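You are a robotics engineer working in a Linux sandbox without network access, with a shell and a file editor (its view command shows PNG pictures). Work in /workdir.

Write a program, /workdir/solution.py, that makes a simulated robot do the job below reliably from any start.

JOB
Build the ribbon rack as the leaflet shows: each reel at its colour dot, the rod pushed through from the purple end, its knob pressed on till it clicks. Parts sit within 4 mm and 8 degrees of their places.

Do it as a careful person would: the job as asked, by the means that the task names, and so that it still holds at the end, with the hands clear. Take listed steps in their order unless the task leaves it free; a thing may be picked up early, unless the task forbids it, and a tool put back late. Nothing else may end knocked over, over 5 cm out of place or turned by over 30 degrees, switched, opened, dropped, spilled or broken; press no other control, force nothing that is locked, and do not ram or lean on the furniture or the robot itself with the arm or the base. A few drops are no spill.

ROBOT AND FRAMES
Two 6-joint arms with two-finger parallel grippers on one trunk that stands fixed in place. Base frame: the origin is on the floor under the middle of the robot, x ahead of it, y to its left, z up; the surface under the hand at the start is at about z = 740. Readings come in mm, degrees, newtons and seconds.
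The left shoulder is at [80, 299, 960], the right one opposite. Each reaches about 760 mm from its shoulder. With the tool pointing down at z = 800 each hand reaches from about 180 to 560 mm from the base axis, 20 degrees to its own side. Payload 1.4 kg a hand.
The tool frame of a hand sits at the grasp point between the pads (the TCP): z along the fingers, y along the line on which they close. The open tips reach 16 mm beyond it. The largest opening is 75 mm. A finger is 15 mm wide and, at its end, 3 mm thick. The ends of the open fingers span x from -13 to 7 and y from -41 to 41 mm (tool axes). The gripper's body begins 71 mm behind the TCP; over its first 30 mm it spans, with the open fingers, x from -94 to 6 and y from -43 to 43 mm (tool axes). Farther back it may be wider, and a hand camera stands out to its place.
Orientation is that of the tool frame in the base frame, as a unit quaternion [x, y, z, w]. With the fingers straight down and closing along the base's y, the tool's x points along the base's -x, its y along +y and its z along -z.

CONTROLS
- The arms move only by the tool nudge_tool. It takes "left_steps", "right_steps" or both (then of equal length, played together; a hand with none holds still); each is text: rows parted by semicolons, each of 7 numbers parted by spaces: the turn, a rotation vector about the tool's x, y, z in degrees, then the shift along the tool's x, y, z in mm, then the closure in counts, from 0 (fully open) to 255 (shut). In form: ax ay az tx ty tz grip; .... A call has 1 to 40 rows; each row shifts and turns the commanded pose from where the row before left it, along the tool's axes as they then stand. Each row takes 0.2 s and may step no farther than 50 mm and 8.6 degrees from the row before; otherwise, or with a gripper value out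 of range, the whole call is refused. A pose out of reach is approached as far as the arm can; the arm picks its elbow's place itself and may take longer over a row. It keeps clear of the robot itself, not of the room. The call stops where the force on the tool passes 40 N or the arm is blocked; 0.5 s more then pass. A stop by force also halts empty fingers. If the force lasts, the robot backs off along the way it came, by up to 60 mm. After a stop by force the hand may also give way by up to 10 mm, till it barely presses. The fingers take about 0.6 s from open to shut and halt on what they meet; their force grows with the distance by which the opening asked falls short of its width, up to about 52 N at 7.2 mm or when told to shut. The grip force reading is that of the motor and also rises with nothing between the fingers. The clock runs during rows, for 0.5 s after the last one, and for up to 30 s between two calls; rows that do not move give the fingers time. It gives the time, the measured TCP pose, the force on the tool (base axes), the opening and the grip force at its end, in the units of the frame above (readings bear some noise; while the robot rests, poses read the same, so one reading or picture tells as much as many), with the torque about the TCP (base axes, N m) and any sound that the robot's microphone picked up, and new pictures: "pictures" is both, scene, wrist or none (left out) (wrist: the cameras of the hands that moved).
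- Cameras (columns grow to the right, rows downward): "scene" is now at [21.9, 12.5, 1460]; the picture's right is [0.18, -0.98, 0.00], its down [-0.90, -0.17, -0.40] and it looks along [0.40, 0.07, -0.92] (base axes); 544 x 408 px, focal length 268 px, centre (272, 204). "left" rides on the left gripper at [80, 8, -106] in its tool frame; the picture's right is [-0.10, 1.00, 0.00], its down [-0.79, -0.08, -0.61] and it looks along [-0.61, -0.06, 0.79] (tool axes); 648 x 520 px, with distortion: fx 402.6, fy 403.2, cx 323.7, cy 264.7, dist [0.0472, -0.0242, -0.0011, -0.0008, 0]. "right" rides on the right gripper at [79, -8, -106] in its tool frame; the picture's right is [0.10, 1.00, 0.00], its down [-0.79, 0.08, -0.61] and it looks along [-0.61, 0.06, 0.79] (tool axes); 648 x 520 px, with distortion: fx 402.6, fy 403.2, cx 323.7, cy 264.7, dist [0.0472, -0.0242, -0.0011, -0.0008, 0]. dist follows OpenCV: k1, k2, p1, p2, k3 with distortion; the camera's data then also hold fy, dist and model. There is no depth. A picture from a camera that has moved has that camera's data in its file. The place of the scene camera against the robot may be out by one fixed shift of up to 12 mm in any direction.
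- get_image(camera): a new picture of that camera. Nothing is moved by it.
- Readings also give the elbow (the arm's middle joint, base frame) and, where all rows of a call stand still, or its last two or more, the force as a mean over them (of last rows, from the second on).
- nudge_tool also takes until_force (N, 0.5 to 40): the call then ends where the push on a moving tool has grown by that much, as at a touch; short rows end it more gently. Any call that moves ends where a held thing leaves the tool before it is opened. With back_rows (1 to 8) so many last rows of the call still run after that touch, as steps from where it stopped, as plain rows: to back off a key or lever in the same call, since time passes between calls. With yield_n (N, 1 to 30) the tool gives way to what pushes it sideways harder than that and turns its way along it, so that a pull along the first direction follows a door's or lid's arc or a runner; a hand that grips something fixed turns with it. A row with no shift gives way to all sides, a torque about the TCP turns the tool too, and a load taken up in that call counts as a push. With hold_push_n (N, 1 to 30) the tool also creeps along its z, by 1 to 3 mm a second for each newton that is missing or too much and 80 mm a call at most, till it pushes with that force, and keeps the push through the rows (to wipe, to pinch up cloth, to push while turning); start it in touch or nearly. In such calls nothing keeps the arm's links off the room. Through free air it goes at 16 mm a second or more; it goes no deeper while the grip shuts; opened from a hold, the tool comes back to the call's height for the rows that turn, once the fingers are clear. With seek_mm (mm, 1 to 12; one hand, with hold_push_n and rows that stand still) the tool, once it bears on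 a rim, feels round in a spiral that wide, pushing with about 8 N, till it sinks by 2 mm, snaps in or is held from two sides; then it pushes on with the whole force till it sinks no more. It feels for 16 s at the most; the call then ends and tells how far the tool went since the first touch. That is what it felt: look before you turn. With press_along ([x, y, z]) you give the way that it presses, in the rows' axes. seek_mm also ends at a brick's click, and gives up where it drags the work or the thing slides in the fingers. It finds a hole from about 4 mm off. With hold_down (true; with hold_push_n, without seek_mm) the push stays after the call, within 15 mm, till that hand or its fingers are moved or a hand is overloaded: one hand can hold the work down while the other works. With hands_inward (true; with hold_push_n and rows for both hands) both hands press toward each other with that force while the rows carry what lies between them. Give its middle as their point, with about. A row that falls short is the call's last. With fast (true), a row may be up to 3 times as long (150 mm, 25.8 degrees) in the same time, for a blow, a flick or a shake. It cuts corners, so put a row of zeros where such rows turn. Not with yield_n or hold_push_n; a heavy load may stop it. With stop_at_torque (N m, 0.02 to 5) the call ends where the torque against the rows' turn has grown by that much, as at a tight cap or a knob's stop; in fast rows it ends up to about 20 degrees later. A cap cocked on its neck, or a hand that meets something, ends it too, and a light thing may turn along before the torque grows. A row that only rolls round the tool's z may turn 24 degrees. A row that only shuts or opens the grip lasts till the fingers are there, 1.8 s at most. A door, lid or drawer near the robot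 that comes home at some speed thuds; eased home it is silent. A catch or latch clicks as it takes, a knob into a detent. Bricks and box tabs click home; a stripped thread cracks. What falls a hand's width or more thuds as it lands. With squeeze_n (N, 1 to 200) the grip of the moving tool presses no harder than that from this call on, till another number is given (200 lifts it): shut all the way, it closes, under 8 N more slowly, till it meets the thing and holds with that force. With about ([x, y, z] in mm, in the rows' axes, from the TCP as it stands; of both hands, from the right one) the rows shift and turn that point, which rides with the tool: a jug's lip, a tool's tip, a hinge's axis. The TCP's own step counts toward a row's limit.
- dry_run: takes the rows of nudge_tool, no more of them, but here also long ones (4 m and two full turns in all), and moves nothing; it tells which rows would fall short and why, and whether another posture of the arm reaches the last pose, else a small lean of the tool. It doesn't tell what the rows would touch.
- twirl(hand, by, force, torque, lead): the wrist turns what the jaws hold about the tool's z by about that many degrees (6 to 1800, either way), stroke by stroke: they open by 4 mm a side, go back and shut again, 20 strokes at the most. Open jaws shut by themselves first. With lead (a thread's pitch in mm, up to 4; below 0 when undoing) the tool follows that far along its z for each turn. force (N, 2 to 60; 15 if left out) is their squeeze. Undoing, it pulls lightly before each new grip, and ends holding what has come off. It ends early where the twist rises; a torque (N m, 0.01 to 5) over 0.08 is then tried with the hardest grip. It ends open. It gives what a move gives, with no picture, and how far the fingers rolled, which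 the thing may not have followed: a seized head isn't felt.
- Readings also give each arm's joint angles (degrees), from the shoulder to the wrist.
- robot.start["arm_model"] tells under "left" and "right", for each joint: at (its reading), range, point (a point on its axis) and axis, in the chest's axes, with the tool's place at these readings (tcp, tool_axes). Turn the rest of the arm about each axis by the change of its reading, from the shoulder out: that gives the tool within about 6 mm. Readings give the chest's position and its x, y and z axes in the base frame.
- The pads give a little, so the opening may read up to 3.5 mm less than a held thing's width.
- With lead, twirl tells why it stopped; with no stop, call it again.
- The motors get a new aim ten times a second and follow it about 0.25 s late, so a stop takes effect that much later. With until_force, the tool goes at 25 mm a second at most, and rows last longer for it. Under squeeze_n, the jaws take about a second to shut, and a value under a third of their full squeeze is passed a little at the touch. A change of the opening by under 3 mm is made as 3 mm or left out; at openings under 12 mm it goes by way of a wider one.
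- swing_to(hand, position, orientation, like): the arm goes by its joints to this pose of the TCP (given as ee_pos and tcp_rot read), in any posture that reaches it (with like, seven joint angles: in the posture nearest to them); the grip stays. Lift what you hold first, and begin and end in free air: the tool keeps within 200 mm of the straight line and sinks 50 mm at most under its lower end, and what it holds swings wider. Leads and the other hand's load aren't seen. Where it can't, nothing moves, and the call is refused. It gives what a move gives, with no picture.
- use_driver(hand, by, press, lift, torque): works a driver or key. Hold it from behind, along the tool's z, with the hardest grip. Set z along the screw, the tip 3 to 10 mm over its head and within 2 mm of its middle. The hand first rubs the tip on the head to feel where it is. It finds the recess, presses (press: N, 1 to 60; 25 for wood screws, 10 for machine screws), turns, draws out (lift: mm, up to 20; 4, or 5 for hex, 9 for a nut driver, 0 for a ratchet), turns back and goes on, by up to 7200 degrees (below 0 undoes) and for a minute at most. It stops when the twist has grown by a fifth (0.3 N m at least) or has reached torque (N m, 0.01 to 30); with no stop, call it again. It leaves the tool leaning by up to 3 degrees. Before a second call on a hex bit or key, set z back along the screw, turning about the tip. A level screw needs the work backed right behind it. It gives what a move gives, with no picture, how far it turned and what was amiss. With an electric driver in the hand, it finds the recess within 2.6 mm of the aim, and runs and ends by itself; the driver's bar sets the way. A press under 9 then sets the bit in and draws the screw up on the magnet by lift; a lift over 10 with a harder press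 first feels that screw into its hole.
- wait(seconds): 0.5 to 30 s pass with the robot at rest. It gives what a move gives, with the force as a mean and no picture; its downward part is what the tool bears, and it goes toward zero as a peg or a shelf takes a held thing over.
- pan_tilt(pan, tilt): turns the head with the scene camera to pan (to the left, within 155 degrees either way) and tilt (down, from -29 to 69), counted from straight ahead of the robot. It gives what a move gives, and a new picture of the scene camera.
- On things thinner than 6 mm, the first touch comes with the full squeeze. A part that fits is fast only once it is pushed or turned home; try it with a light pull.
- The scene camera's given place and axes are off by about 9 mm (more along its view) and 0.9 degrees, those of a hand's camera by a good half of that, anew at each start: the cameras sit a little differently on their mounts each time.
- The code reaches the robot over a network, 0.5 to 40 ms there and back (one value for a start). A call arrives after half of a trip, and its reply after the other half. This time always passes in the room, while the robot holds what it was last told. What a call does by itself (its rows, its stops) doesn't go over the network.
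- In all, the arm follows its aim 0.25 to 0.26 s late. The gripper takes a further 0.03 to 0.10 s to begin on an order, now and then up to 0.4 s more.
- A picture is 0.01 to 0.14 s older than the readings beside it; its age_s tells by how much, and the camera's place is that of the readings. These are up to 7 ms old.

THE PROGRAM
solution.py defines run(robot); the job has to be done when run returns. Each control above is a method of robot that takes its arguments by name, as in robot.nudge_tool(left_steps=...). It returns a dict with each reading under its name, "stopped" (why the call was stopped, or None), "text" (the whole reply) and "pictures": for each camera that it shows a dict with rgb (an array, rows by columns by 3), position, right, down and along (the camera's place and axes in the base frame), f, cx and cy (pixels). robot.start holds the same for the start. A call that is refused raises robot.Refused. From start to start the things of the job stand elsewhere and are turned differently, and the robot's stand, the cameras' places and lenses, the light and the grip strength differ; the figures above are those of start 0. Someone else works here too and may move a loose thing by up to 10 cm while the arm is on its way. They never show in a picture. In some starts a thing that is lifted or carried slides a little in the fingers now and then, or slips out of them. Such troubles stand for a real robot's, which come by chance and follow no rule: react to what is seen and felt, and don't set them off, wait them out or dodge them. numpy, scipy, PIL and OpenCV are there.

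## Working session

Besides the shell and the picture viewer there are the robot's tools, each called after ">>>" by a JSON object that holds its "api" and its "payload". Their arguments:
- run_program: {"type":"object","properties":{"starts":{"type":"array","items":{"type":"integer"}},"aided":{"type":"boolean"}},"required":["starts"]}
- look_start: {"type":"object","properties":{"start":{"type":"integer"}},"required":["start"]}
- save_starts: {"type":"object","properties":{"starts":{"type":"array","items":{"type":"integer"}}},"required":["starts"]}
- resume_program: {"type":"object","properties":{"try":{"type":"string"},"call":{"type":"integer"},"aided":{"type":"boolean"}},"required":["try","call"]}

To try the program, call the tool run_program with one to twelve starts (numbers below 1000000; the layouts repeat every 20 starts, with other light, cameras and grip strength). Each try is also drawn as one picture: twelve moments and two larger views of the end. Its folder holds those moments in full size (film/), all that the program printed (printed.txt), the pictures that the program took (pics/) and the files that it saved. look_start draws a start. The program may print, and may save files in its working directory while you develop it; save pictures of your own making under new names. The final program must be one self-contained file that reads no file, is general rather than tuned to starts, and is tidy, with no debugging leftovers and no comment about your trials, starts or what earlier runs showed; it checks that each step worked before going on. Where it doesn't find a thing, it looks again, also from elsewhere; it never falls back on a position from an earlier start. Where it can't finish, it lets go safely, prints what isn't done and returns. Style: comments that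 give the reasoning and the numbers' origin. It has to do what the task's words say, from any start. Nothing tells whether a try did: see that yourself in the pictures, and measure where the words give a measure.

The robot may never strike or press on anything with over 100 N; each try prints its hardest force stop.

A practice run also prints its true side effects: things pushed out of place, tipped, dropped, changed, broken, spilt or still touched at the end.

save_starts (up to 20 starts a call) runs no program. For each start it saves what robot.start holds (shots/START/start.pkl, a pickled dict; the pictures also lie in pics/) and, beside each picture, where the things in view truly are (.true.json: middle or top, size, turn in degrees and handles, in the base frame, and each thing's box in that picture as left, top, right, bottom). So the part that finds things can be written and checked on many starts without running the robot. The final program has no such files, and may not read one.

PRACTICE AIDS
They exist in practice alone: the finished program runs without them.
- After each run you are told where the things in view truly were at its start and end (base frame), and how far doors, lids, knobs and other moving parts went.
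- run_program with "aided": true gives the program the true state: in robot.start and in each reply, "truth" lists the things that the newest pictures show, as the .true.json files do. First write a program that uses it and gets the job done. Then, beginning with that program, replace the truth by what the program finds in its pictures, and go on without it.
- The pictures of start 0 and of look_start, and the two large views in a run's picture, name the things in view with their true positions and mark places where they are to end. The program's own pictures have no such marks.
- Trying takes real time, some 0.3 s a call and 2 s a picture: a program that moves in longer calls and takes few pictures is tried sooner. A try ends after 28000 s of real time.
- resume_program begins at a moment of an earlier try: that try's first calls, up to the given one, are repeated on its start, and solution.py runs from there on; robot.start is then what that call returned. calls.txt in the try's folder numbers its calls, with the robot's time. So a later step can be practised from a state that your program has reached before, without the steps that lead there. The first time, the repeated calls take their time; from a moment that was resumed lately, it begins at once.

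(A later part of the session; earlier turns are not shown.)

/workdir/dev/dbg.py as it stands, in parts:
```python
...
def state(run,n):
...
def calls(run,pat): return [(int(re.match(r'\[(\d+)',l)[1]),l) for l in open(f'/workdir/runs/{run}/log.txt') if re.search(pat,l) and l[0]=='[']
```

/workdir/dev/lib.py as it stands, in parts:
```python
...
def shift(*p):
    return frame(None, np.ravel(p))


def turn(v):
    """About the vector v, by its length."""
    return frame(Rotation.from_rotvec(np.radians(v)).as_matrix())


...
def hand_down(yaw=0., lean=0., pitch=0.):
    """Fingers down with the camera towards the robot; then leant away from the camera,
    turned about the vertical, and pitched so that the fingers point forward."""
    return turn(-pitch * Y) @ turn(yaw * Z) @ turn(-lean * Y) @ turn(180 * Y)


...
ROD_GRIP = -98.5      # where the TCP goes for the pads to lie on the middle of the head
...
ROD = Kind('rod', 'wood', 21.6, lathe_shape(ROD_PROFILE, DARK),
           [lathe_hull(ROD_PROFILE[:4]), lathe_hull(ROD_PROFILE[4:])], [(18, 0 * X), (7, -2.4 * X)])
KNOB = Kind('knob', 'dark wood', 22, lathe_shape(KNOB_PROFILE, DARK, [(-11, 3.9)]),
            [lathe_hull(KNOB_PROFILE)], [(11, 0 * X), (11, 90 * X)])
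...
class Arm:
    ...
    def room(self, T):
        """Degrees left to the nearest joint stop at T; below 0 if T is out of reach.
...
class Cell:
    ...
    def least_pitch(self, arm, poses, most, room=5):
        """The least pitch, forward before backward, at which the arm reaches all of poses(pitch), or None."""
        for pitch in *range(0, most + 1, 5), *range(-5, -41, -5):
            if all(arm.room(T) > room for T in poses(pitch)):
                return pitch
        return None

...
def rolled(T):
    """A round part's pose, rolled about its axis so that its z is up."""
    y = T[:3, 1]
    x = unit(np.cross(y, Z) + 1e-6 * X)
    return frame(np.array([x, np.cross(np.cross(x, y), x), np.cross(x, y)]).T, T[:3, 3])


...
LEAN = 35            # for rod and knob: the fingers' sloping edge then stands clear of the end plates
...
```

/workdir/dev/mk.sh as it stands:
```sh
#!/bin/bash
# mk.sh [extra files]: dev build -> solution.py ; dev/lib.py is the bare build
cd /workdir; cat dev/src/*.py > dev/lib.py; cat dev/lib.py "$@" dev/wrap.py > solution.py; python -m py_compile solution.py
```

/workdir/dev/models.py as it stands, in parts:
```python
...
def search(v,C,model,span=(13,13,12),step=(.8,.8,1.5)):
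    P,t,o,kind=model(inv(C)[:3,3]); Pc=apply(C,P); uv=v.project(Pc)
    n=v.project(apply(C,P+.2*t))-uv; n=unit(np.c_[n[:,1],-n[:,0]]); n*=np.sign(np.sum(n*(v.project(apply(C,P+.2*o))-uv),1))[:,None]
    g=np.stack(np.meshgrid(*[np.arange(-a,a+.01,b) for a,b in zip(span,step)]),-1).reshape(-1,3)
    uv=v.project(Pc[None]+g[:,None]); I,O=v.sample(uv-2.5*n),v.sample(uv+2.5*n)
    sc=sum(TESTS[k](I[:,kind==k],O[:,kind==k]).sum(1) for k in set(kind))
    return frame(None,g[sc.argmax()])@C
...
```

```bash
cd /workdir; cat dev/src/6_cell.py
```

```text
# ---------------------------------------------------------------- the work cell

# How far the base may seem to have moved between two looks: what is left of the arm's error.
ANY_SIDE = (5, 5, 3, .6, .6, 1.5)
END_ON = (3, 1, 2, .5, .5, 1)     # from beyond an end, where y can hardly be seen


class Cell:
    """Both arms, and what is known of the things before them."""

    def __init__(self, robot):
        self.robot, self.reading = robot, dict(robot.start)
        self.arms = self.left, self.right = Arm(self, 'left'), Arm(self, 'right')
        self.base = None             # the rack's base, where it was last seen
        self.built = []              # parts on the rack, with their poses in the base's frame
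        self.unchecked = []          # those of them that have not been seen there yet
        self.loose = []              # parts that were seen lying about
        self.lost_at = np.zeros(3)   # where a search begins
        self.astray = False          # whether a part has slipped and lies about
        self.awkward = False         # whether the part at hand is to be moved to bare mat first
        self.clicked = False

    def note(self, reply):
        self.reading.update(reply)
        self.clicked |= 'click' in reply['text'] or 'snap' in reply['text']
        return reply

    def other(self, arm):
        return self.left if arm is self.right else self.right

    def nearer(self, point):
        return self.left if point[1] > 0 else self.right

    def play(self, aims, pressing=False):
        """Plays the joint aims of one or both arms, 40 rows a call. pressing tells that a hand may be
        in touch, so that its joints' lag says nothing of their friction."""
        for i in range(0, max(map(len, aims.values())), 40):
            some = {arm: path[i:i + 40] for arm, path in aims.items()}
            before = {arm: arm.motors() for arm in some}
            steps = {f'{arm.side}_steps': arm.rows(path) for arm, path in some.items()}
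            try:
                reply = self.note(self.robot.nudge_tool(**steps, pictures='none'))
            except self.robot.Refused as refusal:
                raise Trouble(str(refusal)) from None
            short = re.search(r'out of reach.*?row (\d+)', reply['text'])
            for arm, path in some.items():
                last_run = ([arm.aim] + path)[int(short[1]) - 1] if short else None
                arm.played(before[arm], path, not (reply['stopped'] or short), pressing)
                if short and pressing and not reply['stopped']:     # unlike a stop, that leaves the push on
                    arm.aim = last_run
            if reply['stopped'] or short:
                raise Trouble(reply['stopped']) if reply['stopped'] else OutOfReach(arm)

    def allows(self, aims):
        """Whether the robot would play these aims; it keeps its arms off itself and each other."""
        steps = {f'{arm.side}_steps': arm.rows(path[::-1 - len(path) // 40][::-1]) for arm, path in aims.items()}
        try:
            return 'short' not in self.robot.dry_run(**steps)['text']
        except self.robot.Refused:
            return False

    # -- getting about

    def clear_height(self):
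        """16 mm over all that stands on the board, as the arms may sag by 10 mm on their way.
        Plates top out at 58 mm, and reels at 54 mm over the base."""
        reels = any(part.kind.round for part in self.built)
        return BOARD_Z + 16 + (BASE_HEIGHT + 54 if reels else 58)

    def raised(self, arm, T):
        return shift(0, 0, max(0, self.clear_height() - arm.lowest(T))) @ T

    def aloft(self, arm, T):
        """T at a clear height; far out, the arm gets so high only with the hand pitched forward."""
        poses = [self.raised(arm, shift(T[:3, 3]) @ turn(-pitch * Y) @ frame(T[:3, :3])) for pitch in range(0, 25, 5)]
        return next((pose for pose in poses if arm.room(pose) > 2), poses[0])

    def rise(self, arm):
        if arm.lowest(arm.pose()) < self.clear_height() - 3:
            arm.move(self.aloft(arm, arm.pose()), step=15)

    def travel(self, arm, T):
        """Up, across and down to T. Close to the robot, the way has to bow forward round the shoulder."""
        self.rise(arm)
        up, over = arm.pose(), self.aloft(arm, T)
        for bow in 0, 40, 90:
            way = [self.aloft(arm, shift(4 * s * (1 - s) * bow * X) @ between(up, over, s)) for s in (.25, .5, .75, 1)]
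            with contextlib.suppress(OutOfReach):
                if self.allows({arm: arm.lead(arm.plan(way, 30))}):
                    break
        else:
            raise OutOfReach(arm)
        arm.move(*way)
        if norm(gap(over, T)) > 3:
            arm.move(T, step=12)

    def let_go(self, arm, spare):
        """Opens by spare on either side, once the hand no longer presses."""
        arm.part = None
        arm.relax()
        arm.set_opening(arm.span + 2 * spare + .6)

    def step_back(self, arm):
        """Lets go of the rod's head or the knob, and draws off from that end of the rack."""
        self.let_go(arm, 6)
        arm.move(shift(0, 10 * arm.sign, 30) @ arm.pose(), step=8)
        arm.set_opening(FULL_OPENING)

    def park(self, arm):
        """Beside its own shoulder, where the other arm has the whole board to itself."""
        if arm.part in self.built:
            self.step_back(arm)
        T = shift(270, 400 * arm.sign, 940) @ hand_down()
        if norm(gap(T, arm.pose())) > 30:
            self.travel(arm, T)

    def make_room(self, arm, point):
        """Parks the other arm, unless that holds the rod and stays 250 mm from the point."""
        other = self.other(arm)
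        holds_rod = other.part is not None and other.part.kind is ROD
        if not holds_rod or other.part in self.built and abs(point[1] - other.pose()[1, 3]) < 250:
            self.park(other)

    def least_pitch(self, arm, poses, most, room=5):
        """The least pitch, forward before backward, at which the arm reaches all of poses(pitch), or None."""
        for pitch in *range(0, most + 1, 5), *range(-5, -41, -5):
            if all(arm.room(T) > room for T in poses(pitch)):
                return pitch
        return None

    def view_from(self, arm, target, yaw, lean, distance, below=23.):
        """A view of the target, with the hand turned by yaw to its own side; None if it can't get there."""
        def pose(pitch):
            aspect = hand_down(-arm.sign * yaw, lean, pitch)
            return self.raised(arm, arm.viewpoint(target, aspect, distance, below))
        least = self.least_pitch(arm, lambda pitch: [pose(pitch)], 45, 8)
        for pitch in [] if least is None else [least, least - 20, least - 35]:      # back from the robot's body
            with contextlib.suppress(OutOfReach):
                if arm.room(pose(pitch)) > 8:
                    self.travel(arm, pose(pitch))
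                    return arm.look()
        return None

    # -- the base as the common reference

    def get_ready(self):
        """Finds the cameras' mounts, the base, and the arms' offsets."""
        for arm in self.arms:
            if arm.find_mount(self.robot.start['pictures'][arm.side]) < .5:
                raise Trouble(f'the {arm.side} camera does not make out its fingers')
        T = self.search_base(self.left, bare_base)
        self.base = shift(T[0, 3], T[1, 3], BOARD_Z + BASE_HEIGHT) @ turn(angles(T)[2] * Z)
        for arm in self.arms:
            self.calibrate(arm)
        self.recentre()

    def search_base(self, arm, finder):
        """The base's pose, by finder. The spots lie half a view apart and cover what both arms reach."""
        spots = [np.array([x, y, BOARD_Z]) for y in (0, 220, -220) for x in (370, 520, 230)]
        for spot in spots if self.base is None else [self.base[:3, 3]] + spots:
            self.make_room(arm, spot + 150 * arm.sign * Y)
            view = self.view_from(arm, spot, 0 if self.base is None else 50, 0, 380)
            T = view and finder(view)
            if T is not None:
                return T
        raise Trouble('the base is nowhere to be seen')

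    def calibrate(self, arm):
        """Looks at the base from all sides that the arm will work from. Each sight gives six numbers
        for the nine unknowns, so four leave enough to spare."""
        self.park(self.other(arm))
        sights = []
        for yaw, lean, y, distance in ((10, 15, 0, 360), (-15, 25, 30, 270), (45, 5, -30, 300), (85, 20, 0, 280),
                                       (75, 40, 30, 390), (30, 30, 20, 240), (0, 5, -40, 230)):
            view = self.view_from(arm, apply(self.base, -arm.sign * y * Y), yaw, lean, distance)
            seen = view and bare_base(view)
            if seen is not None:
                sights.append((arm.q(), self.base @ inv(seen) @ arm.pose()))
                arm.learn(sights)
                arm.balance(view, seen)
        if len(sights) < 4:
            raise Trouble(f'the {arm.side} camera does not make out the base')
        log('cal', len(sights), arm.offsets, arm.moved, arm.gains)

    def recentre(self):
        """So far the frame is that of the first rough sight of the base. The shoulders stand within
        a few millimetres of where the model has them, which sets it right."""
        told = np.array([arm.points[0] for arm in self.arms]) * [1, 1, 0]
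        seen = told + [arm.moved * [1, 1, 0] for arm in self.arms]
        yaw = np.degrees(np.cross(unit(seen[0] - seen[1]), unit(told[0] - told[1]))[2])
        change = shift(told.mean(0)) @ turn(yaw * Z) @ shift(-seen.mean(0))
        self.base = change @ self.base
        for arm in self.arms:
            arm.offsets = arm.offsets + np.eye(6)[0] * yaw * arm.axes[0, 2]
            arm.moved = apply(change, arm.points[0] + arm.moved) - arm.points[0]

    def base_in(self, view, spread=ANY_SIDE):
        """The base's pose as this view has it, or None. Seen from beyond an end, the rack hides
        most of its base, and the end plate there helps out."""
        view = view.without([apply(arm.pose(), hull) for arm in self.arms for hull in arm.load()])
        hidden = [hull for part in self.built for hull in part.hulls()]
        near = [(view, placed(END_PLATE.in_slot, part.pose)) for part in self.built
                if part.kind is END_PLATE and view.eye(self.base)[1] / part.pose[1, 3] > 1.8]

        def fit(prior):
            T = prior
            for reaches in (10, 5), (3, 2):
                last = Fit([(view.without(hidden, T), base_shape)] + near, T, spread, reaches, prior)
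                T = last.pose
            return last

        best = fit(self.base)
        if best.share < .8:
            whole = [(view.without(hidden, self.base), base_shape)] + near
            guesses = best_shift(whole, self.base, (16, 1), (16, 1), (0, 1)), *bases_from_dots(view)
            best = max([best] + [fit(T) for T in guesses], key=lambda f: f.count)
        log('   base', six(inv(self.base) @ best.pose), best.count, round(best.share, 2))
        # A steeply pitched camera has only the far edge and an end in view; then nearly all has to fit.
        return best.pose if best.count > 12 and best.share > (.55 if best.count > 30 else .8) else None

    def see_base(self, arm, spread=ANY_SIDE):
        """Takes the base from this hand's camera, so that what is left of the arm's error drops out.
        That error stays under 15 mm; more means that the base has been moved."""
        view = arm.look()
        base = self.base_in(view, spread)
        if base is None or norm(gap(base, self.base)) > 15:
            raise Trouble('the base is not where it was')
        self.base = base
        return view

    # -- the loose parts

    def rack(self):
        return [apply(self.base, hull) for hull in BASE_HULLS + [h for part in self.built for h in part.hulls()]]

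    def neighbours(self, part):
        """The hulls of the other loose parts; what was noted within 35 mm is the part itself."""
        return [hull for other in self.loose if norm(other.middle() - part.middle()) > 35 for hull in other.hulls()]

    def survey(self, spot):
        """Notes the parts around a spot, from a height that shows 180 x 500 mm below the fingers."""
        arm = self.nearer(spot)
        self.make_room(arm, spot)
        view = self.view_from(arm, spot, 0, 0, 345, 18)
        if view is None:
            return None
        view = view.without([apply(arm.pose(), hull) for hull in arm.load()])
        kinds = [kind for kind in KINDS if not kind.round or all(part.kind is not kind for part in self.built)]
        for parts in sightings(view, kinds, self.rack()):
            log('  saw', [part.kind.name for part in parts], six(inv(self.base) @ parts[0].pose))
            self.loose = [old for old in self.loose if norm(old.middle() - parts[0].middle()) > 20]
            self.loose += {part.kind: part for part in reversed(parts)}.values()
        return view

    def inspect(self, arm, part):
        """The part as close views from different sides have it, or None if it isn't lying there.
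        Two views will do if neither the rack nor a finger gets in their way."""
        self.make_room(arm, part.middle())
        clear, hidden = [], []
        for yaw in 75, 0, 40, -30, -60:
            view = len(clear) < 2 and self.view_from(arm, part.middle(), yaw, 8, 330 if part.kind is ROD else 240, 21)
            if view:
                shown = view.without(self.rack()).shows(view.project(np.eye(4), np.vstack(part.hulls())))
                (clear if shown.mean() > .85 else hidden).append(view)
        found = make_out(clear + hidden, part, self.rack(), self.neighbours(part))
        on_rack = [apply(self.base, built.middle()) for built in self.built if built.kind is part.kind]
        return found if found and all(norm(found.middle() - middle) > 8 for middle in on_rack) else None

    def find(self, kind, arm=None):
        """A loose part of this kind. Of several, one that has gone astray comes first, and else the
        nearest, as the hand's camera has to pass over it to get at the others. If it is not where it was
        seen, the board is searched, and once more from other spots, as something may have hidden it."""
        def turn_of(part):
            return norm(part.middle() - self.lost_at) if self.astray else part.pose[0, 3]

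        spots = []      # about the base, less than a view apart
        for xs, ys in ((-50, 90), (-240, 0, 240)), ((-120, 20, 140), (-320, -120, 120, 320)):
            spots += sorted((apply(self.base, [x, y, -BASE_HEIGHT]) for x in xs for y in ys),
                            key=lambda spot: norm(spot - self.lost_at))
        for spot in [None] + spots:
            if spot is not None:
                self.survey(spot)
            for seen in sorted((part for part in self.loose if part.kind is kind), key=turn_of):
                self.loose.remove(seen)
                part = self.inspect(arm or self.nearer(seen.middle()), seen)
                self.lost_at = (part or seen).middle()
                if part is not None:
                    log('found', kind.name, six(inv(self.base) @ part.pose))
                    self.loose = [old for old in self.loose if norm(old.middle() - part.middle()) > 20]
                    return part
        raise Trouble(f'the {kind.name} is nowhere to be seen')
```

```bash
cd /workdir; cat dev/src/6b_hands.py; cat dev/py; cat dev/dbg.py | head -80; cat dev/wrap.py
```

```text
# ---------------------------------------------------------------- taking hold

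# How a part is taken in the usual way: the part's pose, the tool's pose in the part's frame, what the
# fingers open by on either side, and the shift from which the camera sees the part past them.
Plan = collections.namedtuple('Plan', 'arm pose grasp spare aside')
# How a fallen part is to be had; width is what the fingers span.
Pick = collections.namedtuple('Pick', 'pose width grasp spare')

# Merits and costs count like millimetres of clearance.
HALFWAY = 50      # the cost of a set-down that needs a second turn: more than any that doesn't


def rolled(T):
    """A round part's pose, rolled about its axis so that its z is up."""
    y = T[:3, 1]
    x = unit(np.cross(y, Z) + 1e-6 * X)
    return frame(np.array([x, np.cross(np.cross(x, y), x), np.cross(x, y)]).T, T[:3, 3])


class Chart:
    """Heights over the board, on a 2 mm grid seen from above that covers both arms' reach."""

    def __init__(self, hulls):
        self.heights = np.zeros((400, 500), np.float32)
        for hull in sorted(hulls, key=lambda hull: hull[:, 2].max()):
            corners = np.c_[self.cells(hull)[::-1]].astype(np.int32)
            cv2.fillConvexPoly(self.heights, cv2.convexHull(corners), float(hull[:, 2].max() - BOARD_Z))

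    @staticmethod
    def cells(P):
        return np.round(P[:, 0] / 2).astype(int).clip(0, 399), np.round(P[:, 1] / 2 + 250).astype(int).clip(0, 499)

    @staticmethod
    def points():
        x, y = np.mgrid[0:800:2, -500:500:2]
        return np.stack([x, y, np.full(x.shape, BOARD_Z)], -1)

    @staticmethod
    def depth_in(cells):
        """How many mm each of these cells lies from their border."""
        return 2 * cv2.distanceTransform(cells.astype(np.uint8), cv2.DIST_L2, 3)

    def clearance(self, P):
        return (P[:, 2] - BOARD_Z - self.heights[self.cells(P)]).min()


def plain_mat(views, base):
    """The cells of a chart that these views show as bare mat. The holders have the mat's colour,
    and give themselves away by their edges: steps of a tenth, where grain makes a third of that."""
    points = Chart.points()
    near = norm(points - base[:3, 3]) < 180
    seen, marked = np.zeros((2, *near.shape), bool)
    for view in views:
        uv = view.project(np.eye(4), points)
        shown = view.shows(uv) & (view.pose[2, 3] - BOARD_Z > .5 * norm(points - view.pose[:3, 3]))
        colour = cv2.GaussianBlur(view.sample(uv), (0, 0), .8)
        greenish = shown & near & (redness(colour) < .05)
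        if greenish.any():
            step = cv2.morphologyEx(light(colour), cv2.MORPH_GRADIENT, np.ones((3, 3), np.uint8))
            mat = np.median(colour[greenish], 0)
            inner = cv2.erode(shown.astype(np.uint8), np.ones((7, 7), np.uint8)) > 0
            marked |= inner & ((step > .1) | (hue_step(colour, mat) > .08))
            seen |= inner
    return seen & ~marked


def pinches(part):
    """The ways to hold a part, as its pose, the width held and the tool's pose in its frame.
    The middle of the pads lies 9 mm beyond the TCP."""
    kind, pad = part.kind, shift(0, 0, -9)
    if kind.round:
        poses = [rolled(part.pose) @ turn(roll * Y) for roll in range(0, 360, 15)]
        faces = [(z, 0) for z in (8, 20) if kind in REELS.values()]
        edges = [(np.ptp(kind.hulls[0][:, 0]), 0 * Y, 0)]
        if kind is ROD:
            edges = [(kind.width, ROD_GRIP * Y, 0)] + [(8, y * Y, 0) for y in (-25, 15, 55)]
    else:
        poses = [part.pose]
        faces = [(z, spin) for z in (0, 12, 24) for spin in range(0, 360, 5)]
        edges = [(46, 0 * Z, 0), (54, 13 * Z, 90)]      # across the shoulders, or lengthwise; its sides would slip
    grasps = [(kind.width, shift(z * Z) @ turn(spin * Y) @ hand_down(yaw) @ pad)
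              for z, spin in faces for yaw in (0, 180)]
    grasps += [(width, shift(at) @ turn(spin * Y) @ turn(lean * X) @ hand_down(yaw) @ pad)
               for width, at, spin in edges for lean in np.arange(-147.5, 150, 5) for yaw in (90, -90)]
    return [(pose, width, grasp) for pose in poses for width, grasp in grasps]


def set_downs(kind):
    """The attitudes in which a part may be let go, with their costs. Most are a little off the one
    that it is taken from, and it rocks into that: by their shapes, a plate from up to 32 degrees, a reel
    from 22 and the knob from 45. The costly ones are halfway stops, from which a second turn gets it there."""
    yaws, flat = range(-180, 180, 15), [(HALFWAY, 90 * X), (HALFWAY, -90 * X)]
    if kind is ROD:
        tilts, yaws = [(0, -2.4 * X)], (0, 15, -15)
    elif kind is KNOB:
        tilts, yaws = [(abs(a) / 4, a * X) for a in (0, 15, -15, 28, -28)] + flat, (0, 30, -30)
    elif kind.round:
        tilts = [(abs(a) / 2, a * X) for a in (0, 8, -8)] + flat
    else:
        tilts = [(abs(a) / 3, a * Y) for a in range(-24, 25, 6)]
    out = [(cost + 4 * abs(np.sin(np.radians(yaw))), turn(yaw * Z) @ turn(tilt))
           for cost, tilt in tilts for yaw in yaws]
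    if not kind.round:      # with its top to one side, where the wrist leans best
        out += [(HALFWAY, turn(yaw * Z) @ turn(ON_SIDE * s * Y)) for yaw in (90, -90) for s in (1, -1)]
        out += [(HALFWAY + 5, turn(yaw * Z) @ turn(90 * s * X)) for yaw in (90, -90) for s in (1, -1)]
    return out


def on_mat(kind, attitude, spot):
    """The pose in which a part of this attitude touches the mat, with its middle over the spot."""
    part = Part(kind, frame(attitude[:3, :3]))
    return shift(*(spot - part.middle())[:2], BOARD_Z - part.bottom()) @ part.pose


class Hands(Cell):
    """Picks parts up, and first sets right those that have fallen.
    A planner gives the Plan for a part as it lies, or None if it can't be taken so."""

    def place(self, part):
        return self.base @ part.pose if part in self.built else part.pose

    def holder(self):
        return next((arm for arm in self.arms if arm.part is not None), None)

    def refine(self, arm, part):
        """Looks at a part from just over it, where the arm's error is that of the grasp."""
        sights, fits = [(arm.look(), part.kind.seen(part.pose)[0])], []
        spread = 5, 5, 3, .3, .01 if part.kind.round else .5, 3
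        for yaw in 0, -5, 5:
            if not any(fit.share > .85 for fit in fits):
                guess = best_shift(sights, part.pose @ turn(yaw * Z), (8, .8), (8, .8), (6, 2))
                fits.append(Fit(sights, guess, spread, (6, 3, 2), part.pose))
        fit = max(fits, key=lambda fit: fit.count)
        log('  refine', part.kind.name, six(inv(part.pose) @ fit.pose), fit.count, round(fit.share, 2))
        if fit.share < .5 or fit.count < 20:
            raise Trouble(f'the {part.kind.name} is not where it was')
        part.pose = fit.pose

    def grip(self, arm, part, grasp, spare, width, short=2.5):
        """Goes down around the part and shuts. It may end short mm too high; a finger that has
        landed on even the thinnest part ends 5 mm too high."""
        kind, pose = part.kind, self.place(part)
        T = pose @ grasp
        over = shift(24 * unit(Z - T[:3, 1] * T[2, 1])) @ T      # the tips are 16 mm long
        arm.move(over, step=15)
        arm.settle(over, within=(1.5, 3, 1.5), tries=2)
        arm.move(T, step=8)
        for _ in range(4):
            arm.settle(T, within=(1.2, 1.2, 1.5), tries=10)
            if abs(gap(T, arm.pose())[2]) > short:
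                log('  short', gap(T, arm.pose()), arm.read('wrist_force'))
                raise Trouble(f'the fingers do not get down around the {kind.name}')
            if gap(arm.pose(), T)[2] > 2.5:
                arm.relax()
            arm.set_opening(0)
            if arm.width() < width + 2:
                break
            log('  wide', arm.width(), six(inv(pose) @ arm.pose()), arm.read('wrist_force'))
            arm.set_opening(width + 2 * spare)     # they have met the rails that it lies between
            T = shift(0, 0, 1.5) @ T
        # Shut, the fingers have the part midway between them and square to them.
        off, across = six(grasp @ inv(arm.pose()) @ pose), grasp[:3, 1]
        log('  took', kind.name, arm.width(), off)
        if not .8 * width - 1 < arm.width() < width + 2:      # the pads give, so the opening reads low
            raise Trouble(f'the fingers did not get the {kind.name}')
        arm.part, arm.span = part, arm.width()
        arm.grip = inv(grasp) @ shift(off[:3] - across * (off[:3] @ across)) @ turn(across * (off[3:] @ across))

    def take(self, part, plan):
        """Picks a part up, from the board or from the rack."""
        arm = plan.arm
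        self.make_room(arm, self.place(part)[:3, 3])
        arm.set_opening(part.kind.width + 2 * plan.spare)
        self.travel(arm, self.place(part) @ shift(plan.aside) @ plan.grasp)
        if part in self.built:
            self.see_base(arm)
        else:
            self.refine(arm, part)
        self.grip(arm, part, plan.grasp, plan.spare, part.kind.width)
        if part in self.built:
            self.built.remove(part)
            part.pose = self.base @ part.pose
        arm.move(shift(0, 0, 20) @ arm.pose(), step=5)      # slowly, till the tab is out of its slot

    def with_room(self, kind, plans):
        """The first of these plans that keeps the hand off the board and the rack."""
        chart = Chart(self.rack())
        for plan in filter(None, plans):
            hand = np.vstack(plan.arm.points_at(kind.width + 2 * plan.spare))
            if chart.clearance(apply(plan.pose @ plan.grasp, hand)) > 0:
                return plan
        return None

    def fetch(self, kind, planner, arm=None):
        """Finds and takes a part of this kind, and gives the arm that then holds it."""
        for _ in range(4):
            part = self.find(kind, arm)
            plan = planner(part)
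            if plan and not self.awkward:
                part.pose = plan.pose
                self.take(part, plan)
            else:
                self.awkward = False
                self.set_right(part, planner, arm)
            for hand in self.arms:
                if hand.part is not None and hand.part.kind is kind:
                    self.astray, self.left.failed, self.right.failed = False, [], []
                    return hand
        raise Trouble(f'the {kind.name} can not be set right')

    # -- parts that have fallen

    def open_mat(self, arm, part):
        """A chart of all that stands about the part, and a few spots of bare mat where this arm works well."""
        views = [self.survey(apply(self.base, [x, y * arm.sign, -BASE_HEIGHT])) for y in (0, 240) for x in (-85, 90)]
        plain = plain_mat([view for view in views if view], self.base)
        chart, points = Chart(self.rack() + self.neighbours(part)), Chart.points()
        apart = Chart.depth_in(Chart(part.hulls()).heights == 0)
        # Beyond the part and its shadow, what isn't bare mat is at least a holder, 16 mm high.
        chart.heights = np.maximum(chart.heights, 18 * (~plain & (apart > 28)))
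        # Some 45 mm beyond the mat's far edge the leaflet rises, leaning back by 1 in 4.
        ahead = points[..., 0] - self.base[0, 3]
        edge = ahead[(plain.sum(1) < 20) & (ahead[:, 0] > 150), 0].min(initial=250)
        chart.heights = np.maximum(chart.heights, 4 * (ahead - edge - 45))
        # A part needs 28 mm all round, and an arm leans its hand most freely some 380 mm from its shoulder.
        bare = Chart.depth_in(plain & (chart.heights == 0))
        merit = np.minimum(bare, 50) - .1 * abs(norm((points - arm.points[0])[..., :2]) - 380) - .02 * apart
        merit[bare < 28] = -np.inf
        spots = []
        while len(spots) < 6 and merit.max() > -np.inf:
            spots.append(points.reshape(-1, 3)[merit.argmax()])
            merit[norm(points - spots[-1]) < 60] = -np.inf
        log('  spots', [spot[:2] - self.base[:2, 3].round() for spot in spots])
        return chart, spots

    def gets_to(self, arm, T):
        """False near a pose that has failed. Within 280 mm, the robot is asked if its body is in the way."""
        if any(norm(gap(T, failed)) < 20 for failed in arm.failed):
            return False
        with contextlib.suppress(OutOfReach):
            way = [self.aloft(arm, shift(T[:3, 3] * [0, 1, 0] + 330 * X) @ hand_down()), self.aloft(arm, T), T]
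            if T[0, 3] > 280 or self.allows({arm: arm.lead(arm.plan(way, 30))}):
                return True
        arm.failed.append(T)
        return False

    def picks(self, arm, part, chart):
        """The picks that the hand has room for, with their merits. The fingers point down within
        60 degrees, close within 49 of level, and may stay up to 10 mm high to keep off the board."""
        hand, floor = functools.cache(arm.points_at), max(BOARD_Z, part.bottom() - 3) + .5
        for pose, width, grasp in pinches(part):
            T = pose @ grasp
            if T[2, 2] > -.5 or abs(T[2, 1]) > .75:
                continue
            for spare in 8, 3:
                tips, rest = hand(width + 2 * spare)
                raised = shift(0, 0, max(0, floor - apply(T, tips)[:, 2].min())) @ T
                clear = chart.clearance(apply(raised, rest))
                if (raised[2, 3] < T[2, 3] + 10 and clear > 1 and chart.clearance(apply(raised, tips)) > 0
                        and arm.room(raised) > 3):
                    merit = min(clear, 10) + spare / 2 - 10 * abs(T[2, 1]) - 8 * T[2, 2]
                    yield merit, Pick(pose, width, inv(pose) @ raised, spare)
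                    break

    def meeting(self, giver, held, usual):
        """A pose of the part, 150 mm over the board, at which each hand comes from its own side; or None."""
        taker, grasp, before = usual.arm, usual.grasp, shift(1.6 * np.array(usual.aside)) @ usual.grasp
        level = frame(Rotation.align_vectors([-Z], [unit(held[:3, 2] + grasp[:3, 2])])[0].as_matrix())
        sites = [shift(x, 0, BOARD_Z + 150) @ turn(-pitch * Y) @ turn(yaw * Z) @ level
                 for x, pitch in ((340, 0), (400, 10), (430, 35)) for yaw in range(0, 360, 15)]
        rooms = [(min(giver.room(T @ held), taker.room(T @ grasp), taker.room(T @ before)), T)
                 for T in sites if (T @ grasp)[1, 2] * giver.sign > .4]
        room, site = max(rooms, key=lambda each: each[0], default=(0, None))
        return site if room > 10 else None

    def plan_pass(self, arm, part, chart, planner):
        """The best pick that stays 5 mm clear of the other hand's usual grasp, where the two hands
        meet, and the plan of that grasp; or None. Rod and knob have no room for two hands."""
        kind, taker = part.kind, self.other(arm)
        usual = planner(Part(kind, shift(self.base[:3, 3] * [1, 1, 0] + 170 * taker.sign * Y) @ kind.rests[0]))
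        if kind in (ROD, KNOB) or not usual or usual.arm is arm:
            return None
        solids = [ConvexHull(apply(T, piece)).equations for T in (usual.grasp, shift(usual.aside) @ usual.grasp)
< truncated 28 characters >in taker.pieces_at(kind.width + 2 * usual.spare)]
        for _, pick in sorted(self.picks(arm, part, chart), key=lambda each: -each[0]):
            for flip in turn(0 * Z), turn(180 * Z):
                held = flip @ pick.grasp
                hand = apply(held, np.vstack(arm.points_at(pick.width + 8)))
                if all((hand @ solid[:, :3].T + solid[:, 3]).max(1).min() > 5 for solid in solids):
                    site = self.meeting(arm, held, usual)
                    if site is not None and self.gets_to(arm, pick.pose @ pick.grasp):
                        log('  pass', arm.side, pick.width, pick.spare, six(site), (pick.pose @ pick.grasp)[:3, 2])
                        return pick._replace(pose=pick.pose @ flip, grasp=held), site, usual
        return None

    def pass_on(self, arm, site, usual):
        """Holds the part out at the site, where the other hand looks at it and takes it in its usual grasp."""
        taker, upright, grasp, spare, aside = usual
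        self.swing(arm, site @ inv(arm.grip))
        part = Part(arm.part.kind, arm.pose() @ arm.grip)
        taker.set_opening(part.kind.width + 2 * spare)
        self.travel(taker, part.pose @ shift(1.6 * np.array(aside)) @ grasp)
        taker.way_out = taker.pose()
        taker.move(part.pose @ shift(aside) @ grasp, step=12)
        with contextlib.suppress(Trouble):      # where the giver hides it, the readings will do, to about 2 mm
            self.refine(taker, part)
        self.grip(taker, part, grasp, spare, part.kind.width)
        taker.way_out, part.pose, self.astray = None, upright, False
        self.let_go(arm, 4)
        arm.move(arm.pose() @ shift(0, 0, -60), step=10)
        self.park(arm)
        arm.set_opening(FULL_OPENING)

    def plan_turn(self, arm, part, chart, spots, planner, dearest=np.inf):
        """The best pick and the pose to let the part go in, such that it can then be taken, at once
        or after a second turn; or None."""
        kind, points = part.kind, filled(part.kind.hulls)
        goals = [(cost + n, on_mat(kind, T, spot)) for cost, T in set_downs(kind) for n, spot in enumerate(spots)]
        goals = [(cost, goal) for cost, goal in goals if cost < dearest and chart.clearance(apply(goal, points)) > -1]

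        @functools.cache
        def leads_on(n):
            cost, goal = goals[n]
            if cost >= HALFWAY:
                return (self.plan_pass(arm, Part(kind, goal), chart, planner)
                        or self.plan_turn(arm, Part(kind, goal), chart, spots, planner, HALFWAY))
            return planner(Part(kind, shift(goal[:3, 3]) @ turn(np.degrees(np.arctan2(-goal[0, 1], goal[1, 1])) * Z)))

        options = []
        for merit, pick in self.picks(arm, part, chart):
            hand = np.vstack(arm.points_at(pick.width + 8))
            for n, (cost, goal) in enumerate(goals):
                T = goal @ pick.grasp
                # At a halfway stop the tips may touch down first; the part then sinks the last 6 mm.
                if T[2, 2] < -.5 and (clear := chart.clearance(apply(T, hand))) > -6 * (cost >= HALFWAY):
                    options.append((merit + min(clear, 8) - 8 * T[2, 2] - cost, n, pick, max(0, -clear)))
        options.sort(key=lambda option: -option[0])
        # Reach takes long to reckon, so of the direct ways only the best 1500 are tried.
        for _, n, pick, up in options[:1500] + [each for each in options[1500:] if goals[each[1]][0] >= HALFWAY]:
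            goal = shift(0, 0, up) @ goals[n][1]
            T = goal @ pick.grasp
            if (arm.room(T) > 3 and arm.room(self.raised(arm, T)) > 3 and leads_on(n)
                    and self.gets_to(arm, pick.pose @ pick.grasp) and self.gets_to(arm, T)):
                log('  turn', arm.side, round(goals[n][0], 1), pick.width, pick.spare, six(inv(self.base) @ goal), (pick.pose @ pick.grasp)[:3, 2], T[:3, 2])
                return pick, goal
        return None

    def swing(self, arm, T):
        """Travels by way of the upright hand, so that the wrist never turns the long way round."""
        self.travel(arm, self.aloft(arm, shift((arm.pose() + T)[:3, 3] / 2 * [1, 1, 0]) @ hand_down()))
        self.travel(arm, T)

    def set_down(self, arm, goal, above=5):
        """Lowers the held part on to the mat from above mm over its goal, till it is felt to stand."""
        T, part = goal @ inv(arm.grip), arm.part
        self.swing(arm, shift(0, 0, above + 8) @ T)
        arm.settle(shift(0, 0, above) @ T, within=(3, 2, 1.2))
        free = arm.read('wrist_force')[2]
        for height in range(above - 3, -8, -3):
            arm.move(shift(0, 0, height) @ T, pressing=True)
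            log('  down', height, gap(arm.pose(), T), arm.read('wrist_force'))
            if arm.read('wrist_force')[2] > max(free, 0) + 2:      # about what a step of 3 mm brings in touch
                break
        self.let_go(arm, 4)
        arm.move(shift(0, 0, 45) @ arm.pose(), step=8)
        arm.set_opening(FULL_OPENING)
        self.swing(arm, self.aloft(arm, shift(goal[:3, 3]) @ hand_down()))
        part.pose, self.lost_at, self.astray = goal, goal[:3, 3], True
        self.loose.append(part)

    def set_right(self, part, planner, first=None):
        """Takes a part that lies amiss in whatever way it can be had. Then hands it over, or else sets it
        down on bare mat."""
        first = first or self.nearer(part.middle())
        for arm in first, self.other(first):
            chart, spots = self.open_mat(arm, part)
            self.park(self.other(arm))
            passing = self.plan_pass(arm, part, chart, planner)
            option = passing or self.plan_turn(arm, part, chart, spots, planner)
            if option:
                (part.pose, width, grasp, spare), *then = option
                arm.set_opening(width + 2 * spare)
                arm.failed.append(part.pose @ grasp)       # unless it gets past the grip
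                self.swing(arm, shift(0, 0, 35) @ part.pose @ grasp)
                self.grip(arm, part, grasp, spare, width, short=4.5)
                arm.failed.pop()
                self.astray = True      # in this grasp it is of no use
                arm.move(shift(0, 0, 20) @ arm.pose(), step=5)
                (self.pass_on if passing else self.set_down)(arm, *then)
                return
        raise Trouble(f'the {part.kind.name} lies where no hand gets at it')

    def lay_down(self, arm):
        """Sets the held part on bare mat the way up that it was taken, to be looked at anew.
        It may have slid in the fingers, so the mat is felt for from 12 mm higher than usual."""
        chart, spots = self.open_mat(arm, arm.part)
        for goal in (on_mat(arm.part.kind, arm.part.pose, spot) for spot in spots):
            T = goal @ inv(arm.grip)
            points = np.vstack([*arm.points_at(arm.width() + 8), filled(arm.load())])
            if arm.room(T) > 3 and chart.clearance(apply(T, points)) > -2:
                self.park(self.other(arm))
                self.set_down(arm, goal, 17)
                return

#!/bin/bash
# run a python script from stdin with dev helpers
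cd /workdir; (echo "import sys; sys.path.insert(0,'/workdir/dev')"; echo "from dbg import *"; cat) > /tmp/_p.py; python /tmp/_p.py
import pickle,sys
sys.path.insert(0,'/workdir/dev')
from lib import *
from bundle import mont
np.set_printoptions(suppress=True,precision=2,linewidth=200)
def load(run):
    out={}
    for v in pickle.load(open(f'/workdir/runs/{run}/views.pkl','rb')):
        w=View(dict(v['pic'],rgb=cv2.imdecode(v['rgb'],1))); w.pose=v['pose']; w.free=cv2.imdecode(v['free'],0); w.marks=v['marks']; w.n=v['n']; w.hand='dist' in v['pic']; out[v['n']]=w
    return out
def draw(v,items,sc=3,half=(60,90),centre=None,gamma=.8,label=None):
    """items: (T,shape) or (T,points); crop around the first item"""
    im=cv2.resize((255*(v.rgb/255.)**gamma).astype(np.uint8),None,fx=sc,fy=sc,interpolation=cv2.INTER_CUBIC if sc>1 else cv2.INTER_AREA)
    for T,sh in items:
        if callable(sh):
            P,e,n,w=find_edges(v,T,sh,2); uv=v.project(T,P); good=(abs(np.sum((uv-e)*n,1))<1)&(w>.15)
        else: uv=v.project(T,sh); good=np.ones(len(uv),bool)
        if centre is None and len(uv): centre=(uv.min(0)+uv.max(0))/2
        for p,g in zip(uv,good): cv2.circle(im,tuple(np.round(((p+.5)*sc-.5)*16).astype(int)),18,(0,255,0) if g else (255,0,255),-1,cv2.LINE_AA,4)
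    if half: im=cv2.getRectSubPix(im,(int(2*half[0]*sc),int(2*half[1]*sc)),tuple(float(round(c*sc)) for c in centre))
    im=np.ascontiguousarray(im[::-1,::-1,::-1]); cv2.putText(im,str(label or v.n),(3,18),0,.6,(0,255,255),2); return im
def show(ims,cols): mont(ims,cols,'/workdir/pics/a.png')
import lib as _lib, re, glob
LOG=[]
_lib.log=lambda *a: LOG.append(a)
KN={k.name:k for k in [END_PLATE,DIVIDER,ROD,KNOB,*REELS.values()]}
_S={}
def state(run,n):
    if run not in _S: _S[run]=pickle.load(open(f'/workdir/runs/{run}/states.pkl','rb'))
    st=pickle.loads(_S[run][n])
    def part(p):
        if p is None: return None
        q=Part.__new__(Part); q.__dict__.update(p[1]); q.kind=KN[p[0]]; return q
    class R: start=st['reading']
    j=Job(R); j.__dict__.update(st['rest']); j.built=[part(p) for p in st['built']]; j.loose=[part(p) for p in st['loose']]
    for a,d in zip(j.arms,st['arms']): a.__dict__.update(d); a.part=part(d['part'])
    return j
def calls(run,pat): return [(int(re.match(r'\[(\d+)',l)[1]),l) for l in open(f'/workdir/runs/{run}/log.txt') if re.search(pat,l) and l[0]=='[']

# ======================================================== dev logging (not part of the program)
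import pickle as _pk, time as _tm, traceback as _tb
np.set_printoptions(suppress=True, linewidth=220, precision=2)
_LOG = open('log.txt', 'w'); _VIEWS = []; _N = [0]
def log(*a): print(f'[{_N[0]}]', *a, file=_LOG, flush=True)
class _Robot:
    def __init__(s, r): s._r = r; s.start = r.start; s.Refused = r.Refused; s.truth = r.start.get('truth')
    def __getattr__(s, k):
        f = getattr(s._r, k)
        def g(**kw):
            _snap(); _N[0] += 1
            r = f(**kw)
            if r.get('truth') and k == 'get_image': s.truth = r['truth']; _watch(s.truth)
            extra = [l for l in r.get('text', '').split('\n') if l and not l.startswith(('time', 'left_', 'right_', 'chest', 'head pan', 'left joints allow', 'right joints allow', 'taken', 'stops so far'))]
            if k == 'dry_run' and 'short' not in r.get('text', ''): return r
            if k != 'get_image' and (extra or r.get('stopped')): log('  >>', k, r.get('stopped'), '|'.join(extra)[:400])
            return r
        return g
def _pack(keep=0):
    for i, v in enumerate(_VIEWS[:len(_VIEWS) - keep]):
        if not isinstance(v, dict): _VIEWS[i] = dict(n=v.n, pic=v.pic, rgb=cv2.imencode('.png', v.rgb.astype(np.uint8))[1], pose=v.pose, free=cv2.imencode('.png', v.free)[1], marks=v.marks)
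_V0 = View.__init__
def _vinit(s, pic, *g):
    _V0(s, pic, *g); s.n = _N[0]; s.pic = {k: v for k, v in pic.items() if k != 'rgb'}; s.marks = []; _VIEWS.append(s); _pack(3)
View.__init__ = _vinit
_F0 = Fit.__init__
def _finit(s, sights, T, *a, **k):
    _F0(s, sights, T, *a, **k)
    for v, shape in sights:
        P, e, n, w = find_edges(v, s.pose, shape, 2)
        if len(P):
            uv = v.project(s.pose, P); v.marks.append((uv.astype(np.float32), (abs(np.sum((uv - e) * n, 1)) < 1) & (w > .15), s.pose, v.pose.copy()))
Fit.__init__ = _finit
_JL = []
_P0 = Cell.play
def _play(s, aims, pressing=False, **o):
    pre = {a: (a.motors(), a.aim.copy()) for a in aims}; r = False
    try: _P0(s, aims, pressing, **o); r = True
    finally:
      for a in aims: _JL.append(dict(n=_N[0], side=a.side, q0=pre[a][0], a0=pre[a][1], aims=np.array(aims[a]), q=a.motors(), ok=r, o=o, pressing=pressing, W=np.r_[a.read('wrist_force'), a.read('ft_torque')], J=a.chain(a.q())[1], T=a.pose(), t=s.reading['time']))
Cell.play = _play
_run = run
def run(robot):
    try: _run(_Robot(robot))
    except Exception: log(_tb.format_exc()); print(_tb.format_exc()[-600:])
    finally:
        _pack(); _pk.dump(_VIEWS, open('views.pkl', 'wb'))
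        _pk.dump(_JL, open('joints.pkl', 'wb')); _snap(); _pk.dump(_STATES, open('states.pkl', 'wb'))
# ---- checkpoints: the job's state as it stands after each call (taken just before the next one)
import io as _io, base64 as _b64
_KINDS = {k.name: k for k in [END_PLATE, DIVIDER, ROD, KNOB, *REELS.values()]}
_STATES = {}; _JOB = []
_C0 = Cell.__init__
def _cinit(s, robot): _C0(s, robot); _JOB[:] = [s]
Cell.__init__ = _cinit
def _snap():
    if not _JOB: return
    j = _JOB[0]
    def part(p): return None if p is None else (p.kind.name, {k: v for k, v in p.__dict__.items() if k != 'kind'})
    arms = [dict({k: v for k, v in a.__dict__.items() if k not in ('cell', 'robot', 'part')}, part=part(a.part)) for a in j.arms]
    rest = {k: v for k, v in j.__dict__.items() if k not in ('robot', 'reading', 'arms', 'left', 'right', 'built', 'loose') and not callable(v)}
    try: _STATES[_N[0]] = _pk.dumps(dict(arms=arms, rest=rest, built=[part(p) for p in j.built], loose=[part(p) for p in j.loose], reading={k: v for k, v in j.reading.items() if k not in ('pictures', 'truth')}))
    except Exception as e: pass
def restore(robot, blob, n):
    st = _pk.loads(_b64.b64decode(blob)); _N[0] = n
    def part(p):
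        if p is None: return None
        q = Part.__new__(Part); q.__dict__.update(p[1]); q.kind = _KINDS[p[0]]; return q
    robot.start = dict(st['reading'], **{k: v for k, v in robot.start.items() if k not in ('arm_model',)})
    j = Job(robot); j.__dict__.update(st['rest']); j.built = [part(p) for p in st['built']]; j.loose = [part(p) for p in st['loose']]
    for a, d in zip(j.arms, st['arms']): a.__dict__.update(d); a.part = part(d['part'])
    return j
# ---- truth watcher (aided runs)
_G0 = Cell.get_ready
def _ready(s):
    _watch(s.robot.start.get('truth', [])); _G0(s); log('ready', six(s.base))
    if 'rack base' in _SEEN: tb = _SEEN['rack base'][0]; _W[:] = [shift(tb[0], tb[1], 765.5) @ inv(s.base)]; log('true base', tb)
Cell.get_ready = _ready
_SEEN = {}; _W = [np.eye(4)]
def _watch(truth):
    j = _JOB[0] if _JOB else None
    for t in truth:
        if 'centre' not in t: continue
        c = np.array(t['centre'], float); old = _SEEN.setdefault(t['name'], [])
        held = None
        if j is not None:
            for a in j.arms:
                if a.part is not None:
                    mid = apply(_W[0] @ a.pose() @ a.grip, [0, 0, 0 if a.part.kind.round else 13])
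                    if a.part.kind.name.split()[-1] in t['name'] and norm(mid - c) < 25: held = mid
        if held is not None: log('    T held', t['name'], c - held, t.get('yaw'), t.get('tilt')); continue
        if not any(norm(c - o) < 2.5 for o in old):
            if _N[0] > 45: log('    T new', t['name'], c, t.get('yaw'), t.get('tilt'))
            old.append(c)
```

```bash
cd /workdir; dev/mk.sh; ls runs | tail -20; dev/py <<'P'
for s in range(300,312):
    run=f'030_start{s}'
    try:
        ks=calls(run,'found knob|found rod')
    except Exception as e:
        print(s,e); continue
    for n,l in ks:
        j=state(run,n)
        kind=KNOB if 'knob' in l else ROD
        arm=j.left if kind is KNOB else j.right
        v=[float(x) for x in re.search(r'\[([-\d\. ]+)\]\s*$',l)[1].split()]
        T=j.base@shift(*v[:3])@turn(np.array(v[3:]))
        y=3 if kind is KNOB else ROD_GRIP
        aspect = hand_down(-90 * arm.sign, LEAN)
        level=rolled(T)
        p=j.least_pitch(arm, lambda pitch: [shift(0, 0, up) @ level @ turn(-pitch * Y) @ shift(0, y, 8) @ aspect for up in (0, 60)], 45, 2)
        best=max(min(arm.room(shift(0, 0, up) @ level @ turn(-pitch * Y) @ shift(0, y, 8) @ aspect) for up in (0,60)) for pitch in range(-40,46,5))
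        print(s,kind.name,T[:3,3].round(),'offs',round(arm.offsets[3],1),'pitch',p,'best room',round(best,1))
P
```

```text
028_start120
029_start120
029_start121
029_start123
029_start126
029_start131
030_start300
030_start301
030_start302
030_start303
030_start304
030_start305
030_start306
030_start307
030_start308
030_start309
030_start310
030_start311
031_start306
032_start306
300 rod [441.  -0. 766.] offs 1.4 pitch 0 best room 54.4
300 knob [443. 189. 759.] offs -1.1 pitch 0 best room 33.8
301 rod [551.  32. 766.] offs 1.5 pitch 0 best room 58.5
301 knob [559. 222. 759.] offs -4.6 pitch 0 best room 27.6
302 rod [658.  49. 766.] offs -2.1 pitch 25 best room 46.2
302 knob [658. 241. 759.] offs -3.9 pitch 20 best room 28.7
303 rod [581.  20. 766.] offs 0.4 pitch 5 best room 47.5
303 knob [578. 208. 759.] offs 5.1 pitch 0 best room 35.9
303 knob [578. 209. 759.] offs 5.1 pitch 0 best room 35.9
304 rod [540.   6. 766.] offs 1.3 pitch 0 best room 44.7
304 knob [540. 197. 759.] offs 0.3 pitch 0 best room 36.0
305 rod [535.  47. 766.] offs 3.1 pitch 0 best room 57.4
305 knob [536. 238. 759.] offs 0.7 pitch 0 best room 27.9
306 rod [454.  53. 766.] offs -1.7 pitch 0 best room 61.5
306 knob [453. 244. 759.] offs -2.3 pitch 0 best room 27.7
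307 rod [540.  -0. 766.] offs 2.0 pitch 0 best room 46.0
307 knob [540. 192. 759.] offs 0.1 pitch 0 best room 33.0
308 rod [546.  -2. 766.] offs 1.0 pitch 0 best room 46.8
308 knob [547. 190. 759.] offs -1.3 pitch 0 best room 34.8
309 rod [451.  42. 766.] offs 0.7 pitch 0 best room 60.6
309 rod [214.   9. 766.] offs 0.7 pitch 0 best room 44.0
309 rod [ 423. -124.  755.] offs 0.7 pitch 0 best room 33.9
309 knob [454. 235. 759.] offs -4.2 pitch 0 best room 21.0
310 rod [549.  44. 766.] offs 0.2 pitch 0 best room 56.8
310 knob [552. 234. 759.] offs -3.4 pitch 0 best room 26.3
311 rod [636.   6. 766.] offs 1.7 pitch 15 best room 43.6
311 knob [642. 196. 760.] offs 2.6 pitch 15 best room 30.3
```

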